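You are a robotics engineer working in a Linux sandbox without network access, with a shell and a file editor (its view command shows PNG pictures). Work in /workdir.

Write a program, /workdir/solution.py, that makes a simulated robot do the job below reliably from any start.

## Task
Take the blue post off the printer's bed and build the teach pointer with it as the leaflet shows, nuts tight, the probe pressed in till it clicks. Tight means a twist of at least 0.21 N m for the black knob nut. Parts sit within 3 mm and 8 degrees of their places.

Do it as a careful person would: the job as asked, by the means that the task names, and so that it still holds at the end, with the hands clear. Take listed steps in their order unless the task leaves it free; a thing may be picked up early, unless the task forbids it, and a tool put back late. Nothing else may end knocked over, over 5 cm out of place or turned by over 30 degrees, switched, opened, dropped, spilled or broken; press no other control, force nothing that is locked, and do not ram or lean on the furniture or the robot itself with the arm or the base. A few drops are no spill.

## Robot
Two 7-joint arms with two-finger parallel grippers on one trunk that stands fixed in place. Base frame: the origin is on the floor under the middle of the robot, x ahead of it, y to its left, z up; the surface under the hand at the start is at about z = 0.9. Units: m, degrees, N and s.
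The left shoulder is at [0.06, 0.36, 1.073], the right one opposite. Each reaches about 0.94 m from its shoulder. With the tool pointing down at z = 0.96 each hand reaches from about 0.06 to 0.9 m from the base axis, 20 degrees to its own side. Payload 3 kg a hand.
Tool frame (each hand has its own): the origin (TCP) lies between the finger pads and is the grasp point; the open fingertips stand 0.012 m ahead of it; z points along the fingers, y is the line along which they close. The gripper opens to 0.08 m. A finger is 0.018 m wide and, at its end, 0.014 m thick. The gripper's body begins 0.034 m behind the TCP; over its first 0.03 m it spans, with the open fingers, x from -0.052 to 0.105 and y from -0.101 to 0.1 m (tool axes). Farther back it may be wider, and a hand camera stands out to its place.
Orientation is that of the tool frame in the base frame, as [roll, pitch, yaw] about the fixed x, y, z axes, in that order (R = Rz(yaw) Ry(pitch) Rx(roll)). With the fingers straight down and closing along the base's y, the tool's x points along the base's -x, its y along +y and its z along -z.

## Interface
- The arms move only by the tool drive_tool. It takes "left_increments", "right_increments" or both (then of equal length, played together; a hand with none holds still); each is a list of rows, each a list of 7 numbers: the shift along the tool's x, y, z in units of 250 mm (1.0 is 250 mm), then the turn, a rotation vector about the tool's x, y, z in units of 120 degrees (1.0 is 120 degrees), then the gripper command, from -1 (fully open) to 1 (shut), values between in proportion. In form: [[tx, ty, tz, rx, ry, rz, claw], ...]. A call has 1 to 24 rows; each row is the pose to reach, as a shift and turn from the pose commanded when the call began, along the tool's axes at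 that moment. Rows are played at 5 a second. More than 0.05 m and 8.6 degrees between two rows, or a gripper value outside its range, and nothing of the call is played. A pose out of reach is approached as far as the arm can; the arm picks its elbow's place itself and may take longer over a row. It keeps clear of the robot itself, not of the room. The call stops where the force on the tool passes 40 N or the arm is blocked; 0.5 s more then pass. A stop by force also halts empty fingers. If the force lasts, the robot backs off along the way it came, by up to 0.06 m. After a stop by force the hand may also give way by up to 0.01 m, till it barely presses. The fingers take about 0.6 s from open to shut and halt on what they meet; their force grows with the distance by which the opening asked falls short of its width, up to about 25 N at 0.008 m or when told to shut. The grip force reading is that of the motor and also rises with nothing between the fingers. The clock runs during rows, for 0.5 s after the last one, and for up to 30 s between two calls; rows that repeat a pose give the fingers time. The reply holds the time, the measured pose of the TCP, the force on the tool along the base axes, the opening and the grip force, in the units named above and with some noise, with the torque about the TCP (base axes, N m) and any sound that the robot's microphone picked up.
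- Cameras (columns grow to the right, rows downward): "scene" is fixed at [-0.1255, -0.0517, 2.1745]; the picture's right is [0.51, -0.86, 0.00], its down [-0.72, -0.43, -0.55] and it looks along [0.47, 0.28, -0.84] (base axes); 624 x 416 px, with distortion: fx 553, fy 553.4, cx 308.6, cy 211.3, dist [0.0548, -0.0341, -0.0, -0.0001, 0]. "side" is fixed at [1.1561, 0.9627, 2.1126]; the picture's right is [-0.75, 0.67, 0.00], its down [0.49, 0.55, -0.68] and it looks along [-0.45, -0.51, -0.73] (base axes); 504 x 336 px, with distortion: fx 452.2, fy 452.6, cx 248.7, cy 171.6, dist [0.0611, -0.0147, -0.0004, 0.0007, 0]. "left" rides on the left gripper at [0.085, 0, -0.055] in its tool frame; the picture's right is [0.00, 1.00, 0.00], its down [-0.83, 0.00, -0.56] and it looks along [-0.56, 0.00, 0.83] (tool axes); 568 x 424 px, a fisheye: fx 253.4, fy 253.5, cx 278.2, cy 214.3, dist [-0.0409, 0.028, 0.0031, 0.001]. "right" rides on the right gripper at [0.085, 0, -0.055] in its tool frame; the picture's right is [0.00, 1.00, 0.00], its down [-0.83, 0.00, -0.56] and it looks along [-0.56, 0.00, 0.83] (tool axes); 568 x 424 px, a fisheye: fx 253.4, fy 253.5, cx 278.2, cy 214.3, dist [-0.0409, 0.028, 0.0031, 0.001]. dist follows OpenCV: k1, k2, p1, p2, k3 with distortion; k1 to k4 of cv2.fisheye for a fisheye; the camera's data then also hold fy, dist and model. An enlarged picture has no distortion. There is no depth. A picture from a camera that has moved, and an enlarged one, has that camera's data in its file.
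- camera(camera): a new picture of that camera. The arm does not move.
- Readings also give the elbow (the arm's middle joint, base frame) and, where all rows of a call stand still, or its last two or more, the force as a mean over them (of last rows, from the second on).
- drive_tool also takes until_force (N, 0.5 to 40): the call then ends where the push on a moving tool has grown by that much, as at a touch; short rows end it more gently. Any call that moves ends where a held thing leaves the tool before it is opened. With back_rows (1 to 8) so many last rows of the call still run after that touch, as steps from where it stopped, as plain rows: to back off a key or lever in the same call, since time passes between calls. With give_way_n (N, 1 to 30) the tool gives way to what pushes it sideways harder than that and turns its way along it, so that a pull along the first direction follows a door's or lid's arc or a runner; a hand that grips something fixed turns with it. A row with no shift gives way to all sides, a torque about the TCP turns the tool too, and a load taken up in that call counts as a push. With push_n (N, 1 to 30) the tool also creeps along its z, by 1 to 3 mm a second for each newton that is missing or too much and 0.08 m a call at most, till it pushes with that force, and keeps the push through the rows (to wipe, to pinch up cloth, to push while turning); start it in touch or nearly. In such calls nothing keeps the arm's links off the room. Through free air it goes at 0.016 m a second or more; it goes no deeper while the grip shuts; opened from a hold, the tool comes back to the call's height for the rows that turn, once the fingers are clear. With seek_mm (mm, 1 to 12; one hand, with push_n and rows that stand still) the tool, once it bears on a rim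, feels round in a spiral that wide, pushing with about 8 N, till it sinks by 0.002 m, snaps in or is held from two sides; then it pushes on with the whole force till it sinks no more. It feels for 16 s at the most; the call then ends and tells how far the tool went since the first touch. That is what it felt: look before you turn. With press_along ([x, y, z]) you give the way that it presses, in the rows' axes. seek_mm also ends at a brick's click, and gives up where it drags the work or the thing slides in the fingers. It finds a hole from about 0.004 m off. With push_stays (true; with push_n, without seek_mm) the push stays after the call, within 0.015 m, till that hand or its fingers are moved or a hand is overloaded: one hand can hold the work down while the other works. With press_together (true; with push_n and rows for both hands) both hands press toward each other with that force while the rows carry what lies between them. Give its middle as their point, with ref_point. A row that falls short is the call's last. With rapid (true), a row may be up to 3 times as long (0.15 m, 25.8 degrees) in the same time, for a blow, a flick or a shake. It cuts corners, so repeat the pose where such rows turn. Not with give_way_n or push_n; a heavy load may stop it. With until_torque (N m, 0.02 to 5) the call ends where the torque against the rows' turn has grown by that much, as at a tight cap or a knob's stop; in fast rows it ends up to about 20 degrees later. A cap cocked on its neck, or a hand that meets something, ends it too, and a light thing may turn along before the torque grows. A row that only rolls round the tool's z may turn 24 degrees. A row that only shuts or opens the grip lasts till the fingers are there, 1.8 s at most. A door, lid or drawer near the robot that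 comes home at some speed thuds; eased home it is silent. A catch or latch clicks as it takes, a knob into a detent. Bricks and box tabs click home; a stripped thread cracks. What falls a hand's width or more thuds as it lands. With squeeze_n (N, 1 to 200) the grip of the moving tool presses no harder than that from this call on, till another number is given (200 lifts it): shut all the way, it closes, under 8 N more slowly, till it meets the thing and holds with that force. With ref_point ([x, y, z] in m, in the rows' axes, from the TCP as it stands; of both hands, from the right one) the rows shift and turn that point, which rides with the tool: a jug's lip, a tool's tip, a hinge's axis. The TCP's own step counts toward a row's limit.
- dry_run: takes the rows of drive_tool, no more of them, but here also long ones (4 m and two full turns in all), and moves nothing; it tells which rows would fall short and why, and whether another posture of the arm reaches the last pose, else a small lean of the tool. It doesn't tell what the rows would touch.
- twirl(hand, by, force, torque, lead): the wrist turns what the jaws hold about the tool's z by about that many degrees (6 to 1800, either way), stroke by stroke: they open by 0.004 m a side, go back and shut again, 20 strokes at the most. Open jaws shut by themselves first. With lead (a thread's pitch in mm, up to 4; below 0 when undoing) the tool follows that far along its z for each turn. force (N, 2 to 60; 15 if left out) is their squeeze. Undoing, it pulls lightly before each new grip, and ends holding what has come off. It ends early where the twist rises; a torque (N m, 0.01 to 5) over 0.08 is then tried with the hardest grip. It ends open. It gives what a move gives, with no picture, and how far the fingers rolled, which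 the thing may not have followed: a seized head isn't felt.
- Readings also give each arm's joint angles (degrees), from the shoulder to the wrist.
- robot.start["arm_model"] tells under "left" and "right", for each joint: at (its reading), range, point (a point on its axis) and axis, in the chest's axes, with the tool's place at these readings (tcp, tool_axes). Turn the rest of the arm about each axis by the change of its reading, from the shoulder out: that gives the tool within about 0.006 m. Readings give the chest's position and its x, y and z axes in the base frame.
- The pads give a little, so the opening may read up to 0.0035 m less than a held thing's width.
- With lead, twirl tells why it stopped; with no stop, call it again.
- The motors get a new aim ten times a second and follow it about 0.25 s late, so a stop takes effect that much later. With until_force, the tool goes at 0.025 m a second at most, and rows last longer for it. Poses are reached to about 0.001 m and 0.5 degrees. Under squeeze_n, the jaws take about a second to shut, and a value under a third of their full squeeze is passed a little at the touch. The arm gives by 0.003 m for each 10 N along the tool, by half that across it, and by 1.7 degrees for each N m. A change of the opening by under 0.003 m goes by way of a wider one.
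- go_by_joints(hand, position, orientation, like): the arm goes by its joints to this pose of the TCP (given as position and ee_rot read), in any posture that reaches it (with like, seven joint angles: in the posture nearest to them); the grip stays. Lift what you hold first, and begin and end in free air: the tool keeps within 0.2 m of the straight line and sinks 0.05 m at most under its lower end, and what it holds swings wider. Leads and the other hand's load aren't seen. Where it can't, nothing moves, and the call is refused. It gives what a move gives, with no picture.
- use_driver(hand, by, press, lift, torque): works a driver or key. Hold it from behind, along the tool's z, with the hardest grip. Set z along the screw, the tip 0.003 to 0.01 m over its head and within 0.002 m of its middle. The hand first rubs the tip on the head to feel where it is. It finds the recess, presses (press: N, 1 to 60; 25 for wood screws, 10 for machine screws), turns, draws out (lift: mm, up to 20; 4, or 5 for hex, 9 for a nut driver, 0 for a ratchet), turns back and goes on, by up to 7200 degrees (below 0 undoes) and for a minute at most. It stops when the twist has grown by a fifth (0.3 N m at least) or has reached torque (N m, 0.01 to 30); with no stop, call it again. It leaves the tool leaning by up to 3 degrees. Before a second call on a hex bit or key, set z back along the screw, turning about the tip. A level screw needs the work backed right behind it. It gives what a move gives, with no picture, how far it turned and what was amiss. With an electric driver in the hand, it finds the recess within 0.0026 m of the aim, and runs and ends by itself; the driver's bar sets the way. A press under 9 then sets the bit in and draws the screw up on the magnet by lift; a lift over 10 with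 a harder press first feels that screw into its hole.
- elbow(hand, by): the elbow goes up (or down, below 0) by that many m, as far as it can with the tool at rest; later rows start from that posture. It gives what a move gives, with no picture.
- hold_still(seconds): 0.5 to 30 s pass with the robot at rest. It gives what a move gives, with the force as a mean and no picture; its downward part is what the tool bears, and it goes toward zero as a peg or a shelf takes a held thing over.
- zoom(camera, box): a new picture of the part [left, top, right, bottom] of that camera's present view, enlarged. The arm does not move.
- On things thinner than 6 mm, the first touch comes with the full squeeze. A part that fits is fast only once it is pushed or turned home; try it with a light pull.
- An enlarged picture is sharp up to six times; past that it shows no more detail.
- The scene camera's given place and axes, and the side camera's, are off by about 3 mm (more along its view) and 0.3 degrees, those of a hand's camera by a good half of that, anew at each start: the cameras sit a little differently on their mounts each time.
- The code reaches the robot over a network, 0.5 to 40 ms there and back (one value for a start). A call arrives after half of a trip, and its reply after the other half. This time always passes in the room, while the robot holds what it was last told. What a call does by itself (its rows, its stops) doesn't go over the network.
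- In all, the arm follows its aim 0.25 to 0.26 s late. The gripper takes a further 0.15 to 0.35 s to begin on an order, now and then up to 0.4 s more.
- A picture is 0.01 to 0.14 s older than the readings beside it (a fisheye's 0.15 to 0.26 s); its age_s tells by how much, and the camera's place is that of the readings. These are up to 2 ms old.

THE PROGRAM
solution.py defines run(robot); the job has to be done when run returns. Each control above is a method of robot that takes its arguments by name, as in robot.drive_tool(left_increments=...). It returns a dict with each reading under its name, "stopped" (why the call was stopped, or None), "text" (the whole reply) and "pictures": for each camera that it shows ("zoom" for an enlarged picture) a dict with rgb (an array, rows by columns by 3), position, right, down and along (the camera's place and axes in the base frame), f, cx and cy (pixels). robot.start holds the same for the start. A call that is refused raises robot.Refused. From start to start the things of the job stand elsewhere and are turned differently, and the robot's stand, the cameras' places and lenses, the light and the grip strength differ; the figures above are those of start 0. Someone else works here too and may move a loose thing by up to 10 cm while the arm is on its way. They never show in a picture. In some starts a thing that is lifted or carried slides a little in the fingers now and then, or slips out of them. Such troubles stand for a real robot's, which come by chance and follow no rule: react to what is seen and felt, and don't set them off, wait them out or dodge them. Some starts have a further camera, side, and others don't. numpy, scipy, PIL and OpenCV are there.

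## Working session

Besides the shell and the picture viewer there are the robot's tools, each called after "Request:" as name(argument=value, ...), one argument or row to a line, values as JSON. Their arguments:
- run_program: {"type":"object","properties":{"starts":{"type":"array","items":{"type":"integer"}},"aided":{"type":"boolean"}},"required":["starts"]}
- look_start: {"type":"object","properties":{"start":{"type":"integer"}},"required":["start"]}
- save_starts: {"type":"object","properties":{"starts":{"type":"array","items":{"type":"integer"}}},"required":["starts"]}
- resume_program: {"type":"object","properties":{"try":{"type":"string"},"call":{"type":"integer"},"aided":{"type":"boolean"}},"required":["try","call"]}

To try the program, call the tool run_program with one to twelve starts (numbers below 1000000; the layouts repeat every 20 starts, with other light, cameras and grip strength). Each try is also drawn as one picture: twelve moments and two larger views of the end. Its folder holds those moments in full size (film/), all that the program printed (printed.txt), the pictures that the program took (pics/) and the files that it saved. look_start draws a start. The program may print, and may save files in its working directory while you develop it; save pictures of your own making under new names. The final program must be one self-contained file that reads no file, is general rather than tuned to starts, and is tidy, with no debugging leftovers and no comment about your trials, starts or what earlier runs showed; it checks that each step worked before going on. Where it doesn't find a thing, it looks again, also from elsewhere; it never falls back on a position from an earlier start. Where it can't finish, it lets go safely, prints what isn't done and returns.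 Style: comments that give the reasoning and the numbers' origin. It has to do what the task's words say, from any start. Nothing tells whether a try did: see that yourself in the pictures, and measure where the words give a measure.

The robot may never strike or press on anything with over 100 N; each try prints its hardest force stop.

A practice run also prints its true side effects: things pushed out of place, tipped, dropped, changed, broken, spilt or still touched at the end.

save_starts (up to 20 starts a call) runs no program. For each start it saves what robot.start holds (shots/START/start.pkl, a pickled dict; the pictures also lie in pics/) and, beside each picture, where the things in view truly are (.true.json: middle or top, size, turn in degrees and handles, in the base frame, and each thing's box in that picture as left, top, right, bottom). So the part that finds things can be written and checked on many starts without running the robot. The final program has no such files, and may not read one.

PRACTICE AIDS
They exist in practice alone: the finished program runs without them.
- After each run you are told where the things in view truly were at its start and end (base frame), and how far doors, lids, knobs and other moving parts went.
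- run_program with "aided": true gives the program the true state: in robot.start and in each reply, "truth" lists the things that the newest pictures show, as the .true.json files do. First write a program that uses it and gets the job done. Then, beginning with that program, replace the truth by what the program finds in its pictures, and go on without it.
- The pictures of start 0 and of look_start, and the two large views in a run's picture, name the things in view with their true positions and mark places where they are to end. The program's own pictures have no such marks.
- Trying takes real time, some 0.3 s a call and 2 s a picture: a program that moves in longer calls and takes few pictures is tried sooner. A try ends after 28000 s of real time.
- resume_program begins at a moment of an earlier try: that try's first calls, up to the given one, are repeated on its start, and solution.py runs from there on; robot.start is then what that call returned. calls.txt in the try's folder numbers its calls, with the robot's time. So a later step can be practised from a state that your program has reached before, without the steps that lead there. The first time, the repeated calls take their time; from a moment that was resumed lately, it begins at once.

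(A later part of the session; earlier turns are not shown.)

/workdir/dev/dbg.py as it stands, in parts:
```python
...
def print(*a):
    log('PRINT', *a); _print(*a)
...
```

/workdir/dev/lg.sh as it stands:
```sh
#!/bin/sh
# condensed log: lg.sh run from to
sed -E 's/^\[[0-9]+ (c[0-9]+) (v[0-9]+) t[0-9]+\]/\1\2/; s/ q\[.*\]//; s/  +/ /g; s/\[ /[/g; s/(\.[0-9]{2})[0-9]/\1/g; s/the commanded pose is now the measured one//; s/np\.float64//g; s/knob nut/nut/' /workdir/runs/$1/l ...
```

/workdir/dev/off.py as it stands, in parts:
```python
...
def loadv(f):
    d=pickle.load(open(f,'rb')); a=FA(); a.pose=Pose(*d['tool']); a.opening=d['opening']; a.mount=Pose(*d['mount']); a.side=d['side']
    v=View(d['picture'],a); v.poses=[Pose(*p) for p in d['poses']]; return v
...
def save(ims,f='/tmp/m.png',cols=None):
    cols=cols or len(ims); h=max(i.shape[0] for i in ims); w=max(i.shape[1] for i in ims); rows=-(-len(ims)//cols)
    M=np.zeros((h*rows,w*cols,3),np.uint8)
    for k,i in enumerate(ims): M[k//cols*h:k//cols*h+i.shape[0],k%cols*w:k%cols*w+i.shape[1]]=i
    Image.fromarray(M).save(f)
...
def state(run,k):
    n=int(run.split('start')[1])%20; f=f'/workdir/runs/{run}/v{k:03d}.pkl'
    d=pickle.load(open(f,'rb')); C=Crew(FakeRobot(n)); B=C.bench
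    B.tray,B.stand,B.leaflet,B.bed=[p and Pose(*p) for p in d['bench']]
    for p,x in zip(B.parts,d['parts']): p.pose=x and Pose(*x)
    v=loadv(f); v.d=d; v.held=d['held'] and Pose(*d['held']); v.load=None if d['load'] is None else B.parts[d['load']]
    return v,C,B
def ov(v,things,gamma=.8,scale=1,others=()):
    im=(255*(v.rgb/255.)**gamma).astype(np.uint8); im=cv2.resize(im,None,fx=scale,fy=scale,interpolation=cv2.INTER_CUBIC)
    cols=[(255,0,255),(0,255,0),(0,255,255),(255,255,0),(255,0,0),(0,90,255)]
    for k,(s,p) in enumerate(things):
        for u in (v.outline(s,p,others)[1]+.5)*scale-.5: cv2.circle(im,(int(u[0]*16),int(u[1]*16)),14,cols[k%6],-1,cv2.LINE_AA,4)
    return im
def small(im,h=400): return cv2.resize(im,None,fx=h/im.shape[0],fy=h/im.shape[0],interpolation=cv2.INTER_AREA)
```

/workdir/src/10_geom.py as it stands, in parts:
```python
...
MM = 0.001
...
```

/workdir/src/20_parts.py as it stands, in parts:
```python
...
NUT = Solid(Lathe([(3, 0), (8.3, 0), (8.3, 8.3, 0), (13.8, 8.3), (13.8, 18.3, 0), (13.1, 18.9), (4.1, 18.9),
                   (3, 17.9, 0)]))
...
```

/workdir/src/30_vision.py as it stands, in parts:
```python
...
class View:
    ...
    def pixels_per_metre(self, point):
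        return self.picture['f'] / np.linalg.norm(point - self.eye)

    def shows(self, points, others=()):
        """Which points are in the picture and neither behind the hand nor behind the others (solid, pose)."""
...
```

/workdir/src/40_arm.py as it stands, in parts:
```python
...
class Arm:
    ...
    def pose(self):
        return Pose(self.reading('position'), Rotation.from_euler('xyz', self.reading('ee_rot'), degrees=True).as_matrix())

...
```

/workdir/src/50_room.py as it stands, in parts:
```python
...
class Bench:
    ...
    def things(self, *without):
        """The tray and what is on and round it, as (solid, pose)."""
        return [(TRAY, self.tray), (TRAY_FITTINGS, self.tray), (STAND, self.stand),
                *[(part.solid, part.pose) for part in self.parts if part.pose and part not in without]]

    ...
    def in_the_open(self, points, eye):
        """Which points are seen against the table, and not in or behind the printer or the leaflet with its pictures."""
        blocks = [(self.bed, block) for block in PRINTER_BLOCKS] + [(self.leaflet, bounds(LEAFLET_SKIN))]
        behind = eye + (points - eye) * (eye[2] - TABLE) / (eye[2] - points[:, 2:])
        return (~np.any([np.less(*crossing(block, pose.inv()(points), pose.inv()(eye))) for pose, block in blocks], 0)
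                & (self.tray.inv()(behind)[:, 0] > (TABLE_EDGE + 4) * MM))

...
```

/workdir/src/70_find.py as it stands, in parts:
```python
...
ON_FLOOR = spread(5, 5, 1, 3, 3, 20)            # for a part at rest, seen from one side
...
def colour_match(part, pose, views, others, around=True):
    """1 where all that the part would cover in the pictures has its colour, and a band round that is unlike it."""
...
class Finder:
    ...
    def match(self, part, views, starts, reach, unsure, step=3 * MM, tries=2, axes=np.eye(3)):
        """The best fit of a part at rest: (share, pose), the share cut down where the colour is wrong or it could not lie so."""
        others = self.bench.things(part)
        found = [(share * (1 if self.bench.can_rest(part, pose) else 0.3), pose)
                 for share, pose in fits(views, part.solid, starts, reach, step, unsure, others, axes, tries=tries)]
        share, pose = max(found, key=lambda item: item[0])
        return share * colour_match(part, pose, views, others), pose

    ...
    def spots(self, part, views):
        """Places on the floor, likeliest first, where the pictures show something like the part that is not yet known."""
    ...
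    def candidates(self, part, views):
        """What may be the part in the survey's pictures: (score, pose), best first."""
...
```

Request:
resume_program(
  try="035_start12",
  call=199,
)

```text
start 12: the program ran to its end; ended at 507 s after 86 calls; force stops 0; side effects: tp nut0 is still touched; picture: runs/037_start12/film.png
truly, at the start (base frame, m): blue printed part middle [0.688, 0.087, 1.058], turned -76.0 degrees; pin adapter middle [0.28, 0.229, 0.915], turned 92.0 degrees; clamp yoke middle [0.385, 0.19, 0.919], turned -90.0 degrees; grip collar middle [0.299, -0.316, 0.926], turned -152.0 degrees; nose cap middle [0.295, 0.14, 0.923], turned -90.0 degrees; tip guard middle [0.422, -0.213, 0.927], turned -116.0 degrees; black knob nut middle [0.426, 0.064, 0.913], turned -11.0 degrees; black knob nut middle [0.222, -0.087, 0.911], turned 111.0 degrees; steel probe middle [0.38, -0.175, 0.93], turned -90.0 degrees; print key middle [0.604, -0.207, 1.061], slid to -0.0 (shut 0.0, open 0.003); stop key middle [0.604, -0.243, 1.061], slid to -0.0 (shut 0.0, open 0.003); heat key middle [0.604, -0.207, 1.03], slid to -0.0 (shut 0.0, open 0.003); feed key middle [0.604, -0.243, 1.03], slid to -0.0 (shut 0.0, open 0.003); bed key middle [0.604, -0.207, 0.999], slid to -0.0 (shut 0.0, open 0.003); home key middle [0.604, -0.243, 0.999], slid to -0.0 (shut 0.0, open 0.003); head cable chain middle [0.71, 0.109, 1.22], slid to 0.0 (shut 0.0, open 0.055)
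truly, at the end (base frame, m): blue printed part middle [0.347, 0.034, 1.011], turned 154.0 degrees; pin adapter middle [0.346, 0.034, 0.941], turned -86.0 degrees; clamp yoke middle [0.347, 0.034, 0.977], turned 93.0 degrees; grip collar middle [0.299, -0.316, 0.926], turned -152.0 degrees; nose cap middle [0.295, 0.14, 0.923], turned -90.0 degrees; tip guard middle [0.422, -0.213, 0.927], turned -116.0 degrees; black knob nut middle [0.343, 0.091, 1.007], turned 41.0 degrees; black knob nut middle [0.222, -0.087, 0.911], turned 111.0 degrees; steel probe middle [0.38, -0.175, 0.93], turned -90.0 degrees; flange stand middle [0.347, 0.034, 0.946], turned -87.0 degrees; pointer kit tray middle [0.34, 0.03, 0.907], turned -90.0 degrees; hex key middle [0.5, 0.14, 0.902], turned -78.0 degrees; pliers middle [0.523, -0.09, 0.908], turned 82.0 degrees; printed test cube middle [0.535, 0.31, 0.91], turned 21.0 degrees; pointer leaflet middle [0.347, 0.576, 1.033], turned -90.0 degrees; print bed middle [0.695, 0.035, 0.98], slid to 0.17 (shut 0.0, open 0.17)
truly, parts that move: print key slides from 0 (shut) to 3 (open) mm: -0 at the start, -0 to -0 on the way, -0 at the end; stop key slides from 0 (shut) to 3 (open) mm: -0 at the start, -0 to -0 on the way, -0 at the end; heat key slides from 0 (shut) to 3 (open) mm: -0 at the start, -0 to -0 on the way, -0 at the end; feed key slides from 0 (shut) to 3 (open) mm: -0 at the start, -0 to -0 on the way, -0 at the end; bed key slides from 0 (shut) to 3 (open) mm: -0 at the start, -0 to -0 on the way, -0 at the end; home key slides from 0 (shut) to 3 (open) mm: -0 at the start, -0 to -0 on the way, -0 at the end; head cable chain slides from 0 (shut) to 55 (open) mm: 0 at the start, 0 to 0 on the way, 0 at the end; print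 bed slides from 0 (shut) to 170 (open) mm: 170 at the start, 170 to 170 on the way, 170 at the end
```

```bash
cd /workdir; sh dev/lg.sh 037_start12 1 999 XXX | cut -c1-135; grep -o "text.*\|clock.*" runs/037_start12/log.txt | head -1 | cut -c1-900
```

```text
c2v1 in hand nut 0.80 (0.4 58.2 91.6 y59.8 t1.0) [0.37 0.25 -2.08 -0.99 0.13 0.02]
c3v1 --- 2.50 0 push
c4v1 lowered gap 6.23 xy [2.77 1.11] off [0.27 1.11 -0.02] F [-0.6 -0.2 1.1] T -0.02 stopped in row 9 (right hand): the force on the to
c5v1 clock: 357.0|left_position: [0.298, 0.56, 1.33]|left_ee_rot: [179.9, -0.1, 179.9]|left_wrist_force: [0.2, -0.2, -0.2]|left_torque:
c5v1 turned0 gap 6.23 xy [2.57 2.84] off [0.81 1.37 0.26] F [0. 1.7 3.9] T 0.02 
c5v1 turned gap 6.23 xy [2.57 2.84] off [0. 0. 0.] F [0. 1.7 3.9] T 0.02 
c6v1 pull gap 8.52 xy [1.42 2.33] off [-1.2 -0.5 -1.7] F [-0.4 0. -0.4] T -0.01 
c6v1 stopped False rose 2.30
c7v1 off gap 14.92 xy [2.32 1.73] off [-0.3 -1.1 -1.78] F [1. 0.3 0. ] T 0.01 
c11v2 in hand nut 0.80 (1.6 60.9 93.3 y59.8 t0.8) [0.12 0.11 0.05 0.22 -0.41 -0.01]
c11v2 stand 0.97 (349.6 29.6 904.0 y0.2 t0.0)
c12v2 --- 0 -2 push
c13v2 lowered gap 5.64 xy [-0.8 -0.04] off [-0.75 1.85 -0.03] F [1.3 2.8 -0.6] T 0.05 stopped in row 8 (right hand): the force on the t
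c14v2 turned0 gap 5.45 xy [-1.75 -0.25] off [1.08 0.12 0.05] F [2.7 0.1 4.7] T -0.04 
c14v2 turned gap 5.45 xy [-1.75 -0.25] off [0. 0. 0.] F [2.7 0.1 4.7] T -0.04 
c15v2 pull gap 5.54 xy [-1.84 -0.26] off [-0.1 -0.1 -0.1] F [3.5 2. 0.1] T 0.02 stopped in row 4 (right hand): the force on the tool ch
c15v2 stopped True rose 0.10
c17v2 off gap 14.73 xy [-3.22 -0.5 ] off [-1.18 -0.29 0.85] F [-0.6 0. -1.3] T -0.02 
c20v3 in hand nut 0.82 (-4.2 58.9 93.1 y60.2 t1.9) [0.33 0.69 1.48 1.82 -1.01 -0.04]
c20v3 stand 0.60 (347.7 29.7 904.0 y0.8 t0.0)
c21v3 --- -2.50 0 push
c22v3 lowered gap 7.83 xy [-4.44 0.09] off [-1.86 0.05 -0.05] F [0. 0.4 0.5] T 0.00 stopped in row 11 (right hand): the force on the to
c23v3 turned0 gap 8.17 xy [-7.31 -0.79] off [-2.37 1.03 0.53] F [-1.1 0.1 3.5] T 0.03 
c23v3 turned gap 8.17 xy [-7.31 -0.79] off [0. 0. 0.] F [-1.1 0.1 3.5] T 0.03 
c24v3 pull gap 11.08 xy [-8.14 -0.51] off [-0.8 0.3 -1.1] F [0.4 -0.5 -0.1] T -0.02 
c24v3 stopped False rose 2.90
c25v3 off gap 15.08 xy [-7.64 -1.01] off [-0.3 -0.2 -1.02] F [0.4 0.1 -0.5] T 0.01 
c29v4 in hand nut 0.78 (-8.7 57.8 92.5 y59.7 t1.8) [0.07 0.1 -0.37 0.07 -0.02 0.01]
c29v4 stand 0.80 (347.5 29.8 904.0 y1.1 t0.0)
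c30v4 --- 1.20 0 push
c31v4 lowered gap 7.18 xy [0.79 0.09] off [-0.41 0.09 -0.03] F [-0.1 0.5 1. ] T 0.00 stopped in row 7 (right hand): the force on the to
c32v4 turned0 gap 6.77 xy [1.03 -0.13] off [0.36 0.17 -0.15] F [0.2 2.1 3.4] T 0.02 
c32v4 turned gap 6.77 xy [1.03 -0.13] off [0. 0. 0.] F [0.2 2.1 3.4] T 0.02 
c33v4 pull gap 6.77 xy [0.94 -0.15] off [-0.1 0. 0. ] F [0.1 0.1 0.1] T 0.03 stopped in row 5 (right hand): the force on the tool chang
c33v4 stopped True rose 0.00
c35v4 off gap 14.47 xy [1.62 -0.34] off [0.78 -0.23 0.57] F [-0.2 1.1 0.3] T 0.01 
c38v5 in hand nut 0.79 (-1.1 58.6 92.0 y60.0 t1.7) [-0.03 0.21 -0.31 -0.04 0.2 -0.02]
c38v5 stand 0.65 (347.5 29.2 904.0 y1.3 t0.0)
c39v5 --- 0 2.50 push
c40v5 lowered gap 7.17 xy [0.33 1.43] off [0.41 -1.07 -0.08] F [0.2 -0.3 0. ] T -0.01 stopped in row 9 (right hand): the force on the t
c41v5 turned0 gap 6.89 xy [0.8 1.27] off [-0.61 -0.27 -0.1 ] F [-3.1 -1.5 4.7] T -0.01 
c41v5 turned gap 6.89 xy [0.8 1.27] off [0. 0. 0.] F [-3.1 -1.5 4.7] T -0.01 
c42v5 pull gap 6.98 xy [0.83 1.29] off [0. 0. 0.1] F [-0.1 0.6 -0.8] T -0.01 stopped in row 4 (right hand): the force on the tool chang
c42v5 stopped True rose 0.10
c44v5 off gap 14.38 xy [2.38 0.76] off [1.55 -0.53 -0.54] F [0. 0.5 1.1] T -0.03 
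c47v6 in hand nut 0.82 (-0.5 59.6 90.8 y59.8 t0.3) [-0.22 -0.11 -1.81 -0.94 0.72 -0.01]
c47v6 stand 0.97 (348.0 30.1 904.0 y1.6 t0.0)
c48v6 --- 0 0 lift
c49v6 lowered gap 5.35 xy [0.73 0.45] off [0.79 0.44 -0.09] F [0.2 1.9 -1.2] T 0.03 stopped in row 10 (right hand): the force on the to
c51v6 turned gap 5.19 xy [-0.7 0.9] off [-0.96 -0.39 -0.51] F [-3.5 -0.3 -1. ] T -0.07 
c52v6 pull gap 5.19 xy [-0.61 0.92] off [-0.86 -0.39 -0.51] F [-2.8 -1.2 -0.8] T 0.01 stopped in row 3 (right hand): the force on the t
c52v6 stopped True rose 0.00
c54v6 off gap 14.26 xy [0.18 2.07] off [1.56 0.41 -1.23] F [-0.4 -1. -0.5] T 0.00 
c57v7 in hand nut 0.77 (-2.8 61.3 92.8 y59.7 t0.4) [0.01 -0.01 0.29 0.12 0.09 0.02]
c57v7 stand 0.97 (348.6 30.7 904.0 y2.0 t0.0)
c58v7 --- 2.50 0 seek
c59v7 lowered gap 5.95 xy [2.09 0.87] off [-0.31 0.92 0.05] F [-3. 1.9 -0.2] T -0.01 stopped in row 9 (right hand): the force on the to
c60v7 ! drive_tool stopped in row 2 (right hand): it sank and bears again, or is held from two sides;  [] None
c60v7 sought gap 5.67 xy [-3.71 1.87] off [0. 0. 0.] F [-1. -0.1 0.6] T -0.02 stopped in row 2 (right hand): it sank and bears again, o
c60v7 stopped in row 2 (right hand): it sank and bears again, or is held from two sides; 
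c61v7 turned0 gap 5.37 xy [-3.96 2.13] off [-0.25 0.29 -0.02] F [0.1 -0.7 3.9] T -0.01 
c61v7 turned gap 5.37 xy [-3.96 2.13] off [0. 0. 0.] F [0.1 -0.7 3.9] T -0.01 
c62v7 pull gap 5.47 xy [-3.95 2.12] off [0. 0. -0.06] F [-0.2 -0.3 -0.3] T -0.04 stopped in row 5 (right hand): the force on the tool c
c62v7 stopped True rose 0.10
c64v7 off gap 15.75 xy [-2.52 1.39] off [1.43 -0.83 0.68] F [0.3 -0.2 -0.1] T 0.01 
c67v8 in hand nut 0.80 (-5.2 60.2 95.1 y60.1 t1.6) [0.08 0.25 1.32 1.09 -0.54 -0.01]
c67v8 stand 0.94 (346.5 32.5 904.0 y3.0 t0.0)
c68v8 --- 0 -3 seek
c69v8 lowered gap 7.57 xy [0.84 -2.67] off [0.89 0.37 0.06] F [-0.9 0.4 0.4] T 0.01 stopped in row 9 (right hand): the force on the too
c70v8 ! drive_tool stopped in row 2 (right hand): it sank and bears again, or is held from two sides;  [] None
c70v8 sought gap 6.99 xy [-1.42 0.12] off [0. 0. 0.] F [-0.1 -2.2 1.3] T 0.01 stopped in row 2 (right hand): it sank and bears again, o
c70v8 stopped in row 2 (right hand): it sank and bears again, or is held from two sides; 
c71v8 turned0 gap 6.79 xy [-1.87 0.67] off [-0.48 0.63 0.08] F [-2.3 1. 2.6] T -0.03 
c71v8 turned gap 6.79 xy [-1.87 0.67] off [0. 0. 0.] F [-2.3 1. 2.6] T -0.03 
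c72v8 pull gap 6.79 xy [-1.87 0.67] off [0. 0. 0.] F [-0.8 0.7 -0.2] T -0.03 stopped in row 4 (right hand): the force on the tool chang
c72v8 stopped True rose 0.00
c74v8 off gap 14.70 xy [-0.72 0.63] off [1.13 -0.01 0.3 ] F [0.4 0.3 -0.1] T -0.03 
c77v9 in hand nut 0.75 (-3.8 60.2 90.3 y59.9 t1.6) [0.51 0.92 -2.29 -0.25 0.15 -0. ]
c77v9 stand 0.66 (345.9 32.9 904.0 y3.3 t0.0)
c78v9 --- 0 0 push
c79v9 lowered gap 5.19 xy [0.35 0.23] off [0.47 0.2 -0.08] F [0.4 1.9 -1.5] T -0.02 stopped in row 10 (right hand): the force on the to
c80v9 turned0 gap 4.92 xy [-0.15 0.76] off [-0.18 -0.03 -0.1 ] F [-3.6 1. 6.1] T 0.02 
c80v9 turned gap 4.92 xy [-0.15 0.76] off [0. 0. 0.] F [-3.6 1. 6.1] T 0.02 
c81v9 pull gap 4.92 xy [-0.21 0.78] off [-0.1 0. 0. ] F [-1. 0.3 -0.4] T -0.02 stopped in row 3 (right hand): the force on the tool cha
c81v9 stopped True rose 0.00
c83v9 off gap 14.47 xy [0.26 -0.29] off [0.29 -0.95 -0.43] F [0.3 0.1 -0.8] T -0.01 
c86v10 in hand nut 0.85 (-3.2 58.5 93.9 y60.1 t1.3) [0.26 0.63 1.08 0.38 0.09 0. ]
c86v10 stand 0.97 (346.3 33.0 904.0 y3.6 t0.0)
clock: 357.0|left_position: [0.2998, 0.56, 1.33]|left_ee_rot: [179.9, -0.1, 179.9]|left_wrist_force: [0.2, -0.2, -0.2]|left_torque: [-0.01, 0.0, 0.01]|left_gripper_width: 0.0394|left_grasp_force: 0.0|left_joint angles: [-41.0, -38.4, 0.7, 115.7, 0.3, 102.8, -40.4]|left_elbow: [-0.0426, 0.2729, 1.3725]|right_position: [0.3588, 0.0939, 1.0111]|right_ee_rot: [-179.6, -35.0, -160.4]|right_wrist_force: [0.0, 1.7, 3.9]|right_torque: [-0.02, 0.01, 0.02]|right_gripper_width: 0.027|right_grasp_force: 19.8|right_joint angles: [54.9, 21.3, -5.4, 97.3, 18.1, 93.0, 25.4]|right_elbow: [0.1786, -0.2069, 1.3406]|right joints allow a turn about the tool's z of: [100.0, -240.0]|chest position: [-0.0, -0.0001, 1.0731]|chest axes: [[1.0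, 0.0, 0.0001], [0.0, 1.0, 0.0], [-0.0001, 0.0, 1.0]]
```

```bash
cd /workdir; for s in 0 4 6; do echo == $s; sh dev/lg.sh 035_start$s | grep "stock nut\|no camera\|measured nut" | cut -c1-100 | head -22; done; sh dev/lg.sh 035_start19 | grep "stock nut\|measured nut" | head -4
```

```text
== 0
c38v15 stock nut 0.62 (73.2 -276.1 -4.0 y0.0 t0.0)
c38v15 stock nut 0.35 (30.8 -206.7 0.0 y-0.0 t0.0)
c45v17 measured nut 0.09 (37.4 -208.2 -4.0 y136.2 t47.9)
c70v27 measured nut 0.70 (-122.2 126.3 0.1 y-174.4 t49.6)
c202v56 stock nut 0.27 (21.1 -205.4 0.0 y-0.0 t0.0)
c453v82 measured nut 0.29 (30.5 -199.6 14.1 y141.4 t178.6)
c476v91 PRINT Trouble: no camera gets a view of [0.28 0.4 0.91]
c493v95 PRINT Trouble: no camera gets a view of [0.28 0.4 0.91]
c523v106 stock nut 0.30 (175.6 274.5 -4.0 y-0.0 t0.0)
c530v107 PRINT Trouble: no camera gets a view of [0.53 0.41 0.91]
c545v111 PRINT Trouble: no camera gets a view of [0.53 0.41 0.91]
c572v122 stock nut 0.31 (-66.6 279.2 10.3 y-90.1 t93.5)
c577v123 PRINT Trouble: no camera gets a view of [0.28 0.4 0.91]
c590v127 PRINT Trouble: no camera gets a view of [0.28 0.4 0.91]
c629v139 PRINT Trouble: no camera gets a view of [0.28 0.4 0.91]
c646v143 PRINT Trouble: no camera gets a view of [0.28 0.4 0.91]
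c676v154 stock nut 0.23 (174.7 274.0 -4.0 y0.0 t0.0)
== 4
c40v15 stock nut 0.56 (-15.5 -171.8 0.0 y0.1 t0.0)
c40v15 stock nut 0.41 (100.2 -0.4 -4.0 y0.3 t0.0)
c54v19 measured nut 0.79 (97.3 0.1 -3.7 y0.3 t11.2)
c276v63 measured nut 0.27 (10.5 54.5 77.5 y161.1 t55.9)
c301v72 PRINT Trouble: no camera gets a view of [0.73 0.31 0.91]
c323v76 PRINT Trouble: no camera gets a view of [0.73 0.31 0.91]
c355v87 stock nut 0.33 (37.2 110.3 0.0 y0.0 t0.0)
c368v89 measured nut 0.67 (35.2 113.9 9.0 y0.0 t1.7)
c555v118 stock nut 0.28 (39.2 125.3 14.5 y-85.8 t93.7)
c571v126 stock nut 0.20 (-81.6 170.1 6.1 y178.9 t48.0)
c590v134 stock nut 0.27 (7.1 77.3 0.0 y-0.0 t0.0)
c621v145 stock nut 0 None
c639v153 stock nut 0.37 (-18.3 66.5 13.8 y51.3 t89.9)
c665v164 stock nut 0.24 (-96.5 -36.0 14.2 y-54.8 t92.7)
c683v172 stock nut 0.30 (104.5 202.3 -4.0 y0.0 t0.0)
c701v180 stock nut 0 None
c727v191 stock nut 0.42 (98.1 -1.7 -4.0 y0.0 t0.0)
c727v191 stock nut 0.16 (-32.2 42.4 6.4 y175.0 t50.2)
c745v199 stock nut 0.29 (104.5 204.0 -4.0 y-0.0 t0.0)
c771v210 stock nut 0.25 (-96.5 -34.3 14.1 y-55.6 t92.2)
c789v218 stock nut 0.37 (98.5 -1.0 -4.0 y0.1 t0.0)
c789v218 stock nut 0.37 (-20.1 69.4 14.0 y49.4 t91.2)
== 6
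c40v15 stock nut 0.72 (-34.2 -316.3 -4.0 y-0.0 t0.0)
c40v15 stock nut 0.37 (-78.7 53.2 0.0 y-0.0 t0.0)
c46v17 measured nut 0.76 (-79.0 51.7 -0.9 y-0.0 t1.2)
c206v52 stock nut 0.37 (-39.5 -118.1 0.0 y-0.0 t0.0)
c335v78 measured nut 0.26 (6.7 -62.5 85.7 y-163.3 t95.2)
c354v86 stock nut 0.42 (-81.3 57.9 0.0 y-0.0 t0.0)
c365v88 measured nut 0.28 (180.1 294.3 6.2 y-68.8 t90.9)
c374v90 measured nut 0.11 (-62.0 -101.4 -0.5 y-15.6 t44.4)
c399v100 measured nut 0.33 (-5.5 60.2 90.3 y-0.0 t54.0)
c408v102 measured nut 0.17 (175.4 -67.8 13.8 y177.0 t145.1)
c455v119 stock nut 0.35 (-40.4 -111.4 0.0 y0.0 t0.0)
c467v121 measured nut 0.44 (107.0 -343.8 3.3 y1.5 t71.8)
c502v133 stock nut 0.43 (-81.3 57.7 0.0 y0.0 t0.0)
c502v133 stock nut 0.20 (178.1 284.6 -4.0 y-0.0 t0.0)
c511v135 measured nut 0.83 (-79.9 58.0 -0.7 y0.0 t0.9)
c562v147 measured nut 0.24 (3.0 -69.2 77.4 y-0.0 t4.7)
c587v157 measured nut 0.76 (67.4 -45.4 -0.5 y0.0 t1.4)
c806v172 measured nut 0.25 (177.8 295.0 7.6 y-67.9 t93.8)
c836v182 measured nut 0.28 (177.8 295.9 6.2 y-68.5 t90.9)
c847v184 measured nut 0.35 (100.3 50.5 20.5 y179.7 t148.9)
c871v194 measured nut 0.32 (30.5 75.4 86.4 y-89.1 t124.8)
c883v196 measured nut 0.25 (158.9 -55.6 6.1 y-15.0 t53.0)
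c40v15 stock nut 0.65 (27.0 -274.7 -4.0 y-0.0 t0.0)
c40v15 stock nut 0.28 (34.9 103.3 0.0 y0.0 t0.0)
c47v17 measured nut 0.57 (33.7 100.8 -0.3 y59.4 t7.1)
c376v62 measured nut 0.12 (20.3 111.5 6.7 y89.0 t114.4)
```

```bash
cd /workdir; export OMP_NUM_THREADS=1; cat > /tmp/a.py <<'E'
exec(open('/workdir/dev/off.py').read())
ims=[]
for run,k in [('035_start0',29),('035_start12',72),('035_start19',75)]:
    v,C,B=state(run,k)
    nut=[p for p in B.parts if p.solid is NUT and p.pose and p.pose.tilt>40][0]; pose=nut.pose
    _,C,B=state(run,16); nut=B.parts[4]; nut.pose=None
    views=[loadv(f'/workdir/runs/{run}/v{i:03d}.pkl') for i in range(8,16)]
    F=Finder(C)
    seeing=[w for w in views if w.shows(pose.p[None]).all()]
    print(run,len(seeing),[ (w.pixels_per_metre(pose.p).round(), B.in_the_open(pose(NUT.middle)[None],w.eye)) for w in seeing],F.match(nut,seeing,[pose],2*MM,ON_FLOOR)[0],colour_match(nut,pose,seeing,B.things(nut)))
    print(((pose(NUT.middle)-B.stand.p)/MM).round(),[((s-B.stand.p)/MM).round()[:2].tolist() for s in F.spots(nut,views)])
    for s,p in F.candidates(nut,views): print('  ',round(s,2),((p.p-B.stand.p)/MM).round(),round(p.tilt))
    ims.append(small(ov(seeing[0],[(NUT,pose)]),420))
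for k in (16,17):
    v,C,B=state('035_start19',k); _,_,B=state('035_start19',18); ims.append(small(ov(v,[(NUT,B.parts[4].pose)]),420))
save(ims,cols=3)
E
python /tmp/a.py
```

```text
035_start0 2 [(np.float64(1458.0), array([ True])), (np.float64(1612.0), array([ True]))] 0.4075342465753425 1
[-129.  126.    6.] [[-125.0, 125.0], [45.0, -140.0], [35.0, 85.0], [125.0, -335.0], [170.0, -100.0], [-75.0, 275.0], [45.0, -185.0]]
   0.36 [  31. -207.    0.] 1
   0.31 [  48. -138.   -0.] 0
   0.29 [  44. -131.    6.] 50
   0.27 [-121.  128.    2.] 50
   0.24 [  30. -206.   19.] 180
   0.21 [-129.  127.   -4.] 1
   0.21 [-61. 257.  10.] 89
   0.21 [ 35. 104.  19.] 180
   0.18 [-84. 269.  -4.] 1
   0.16 [ 110. -335.   10.] 89
035_start12 2 [(np.float64(1577.0), array([ True])), (np.float64(1488.0), array([ True]))] 0.33557046979865773 1
[-128. -118.    6.] [[-125.0, -115.0], [165.0, -99.0], [126.0, -334.0], [40.0, 80.0], [29.0, 145.0], [241.0, -334.0], [169.0, 271.0]]
   0.26 [180. 274.  -4.] 0
   0.22 [-125. -118.   -4.] 0
   0.22 [-119. -117.    2.] 50
   0.19 [184. 284.   2.] 50
   0.18 [172. -88.  10.] 91
035_start19 4 [(np.float64(1427.0), array([ True])), (np.float64(1547.0), array([ True])), (np.float64(901.0), array([ True])), (np.float64(1205.0), array([ True]))] 0.35453165402537634 0.8469726927615591
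[-128.   71.    6.] [[-125.0, 75.0], [124.0, -335.0], [-60.0, -5.0], [170.0, -100.0], [25.0, -130.0], [10.0, -100.0], [35.0, 85.0]]
   0.28 [ 35. 103.   0.] 1
   0.26 [-87.  13.  14.] 90
   0.25 [-124.   72.   -4.] 1
   0.25 [  21. -124.   -0.] 0
   0.22 [-121.   72.    1.] 48
   0.19 [ 112. -348.   10.] 89
   0.17 [  14. -128.    6.] 50
   0.16 [ 131. -338.   -4.] 1
```

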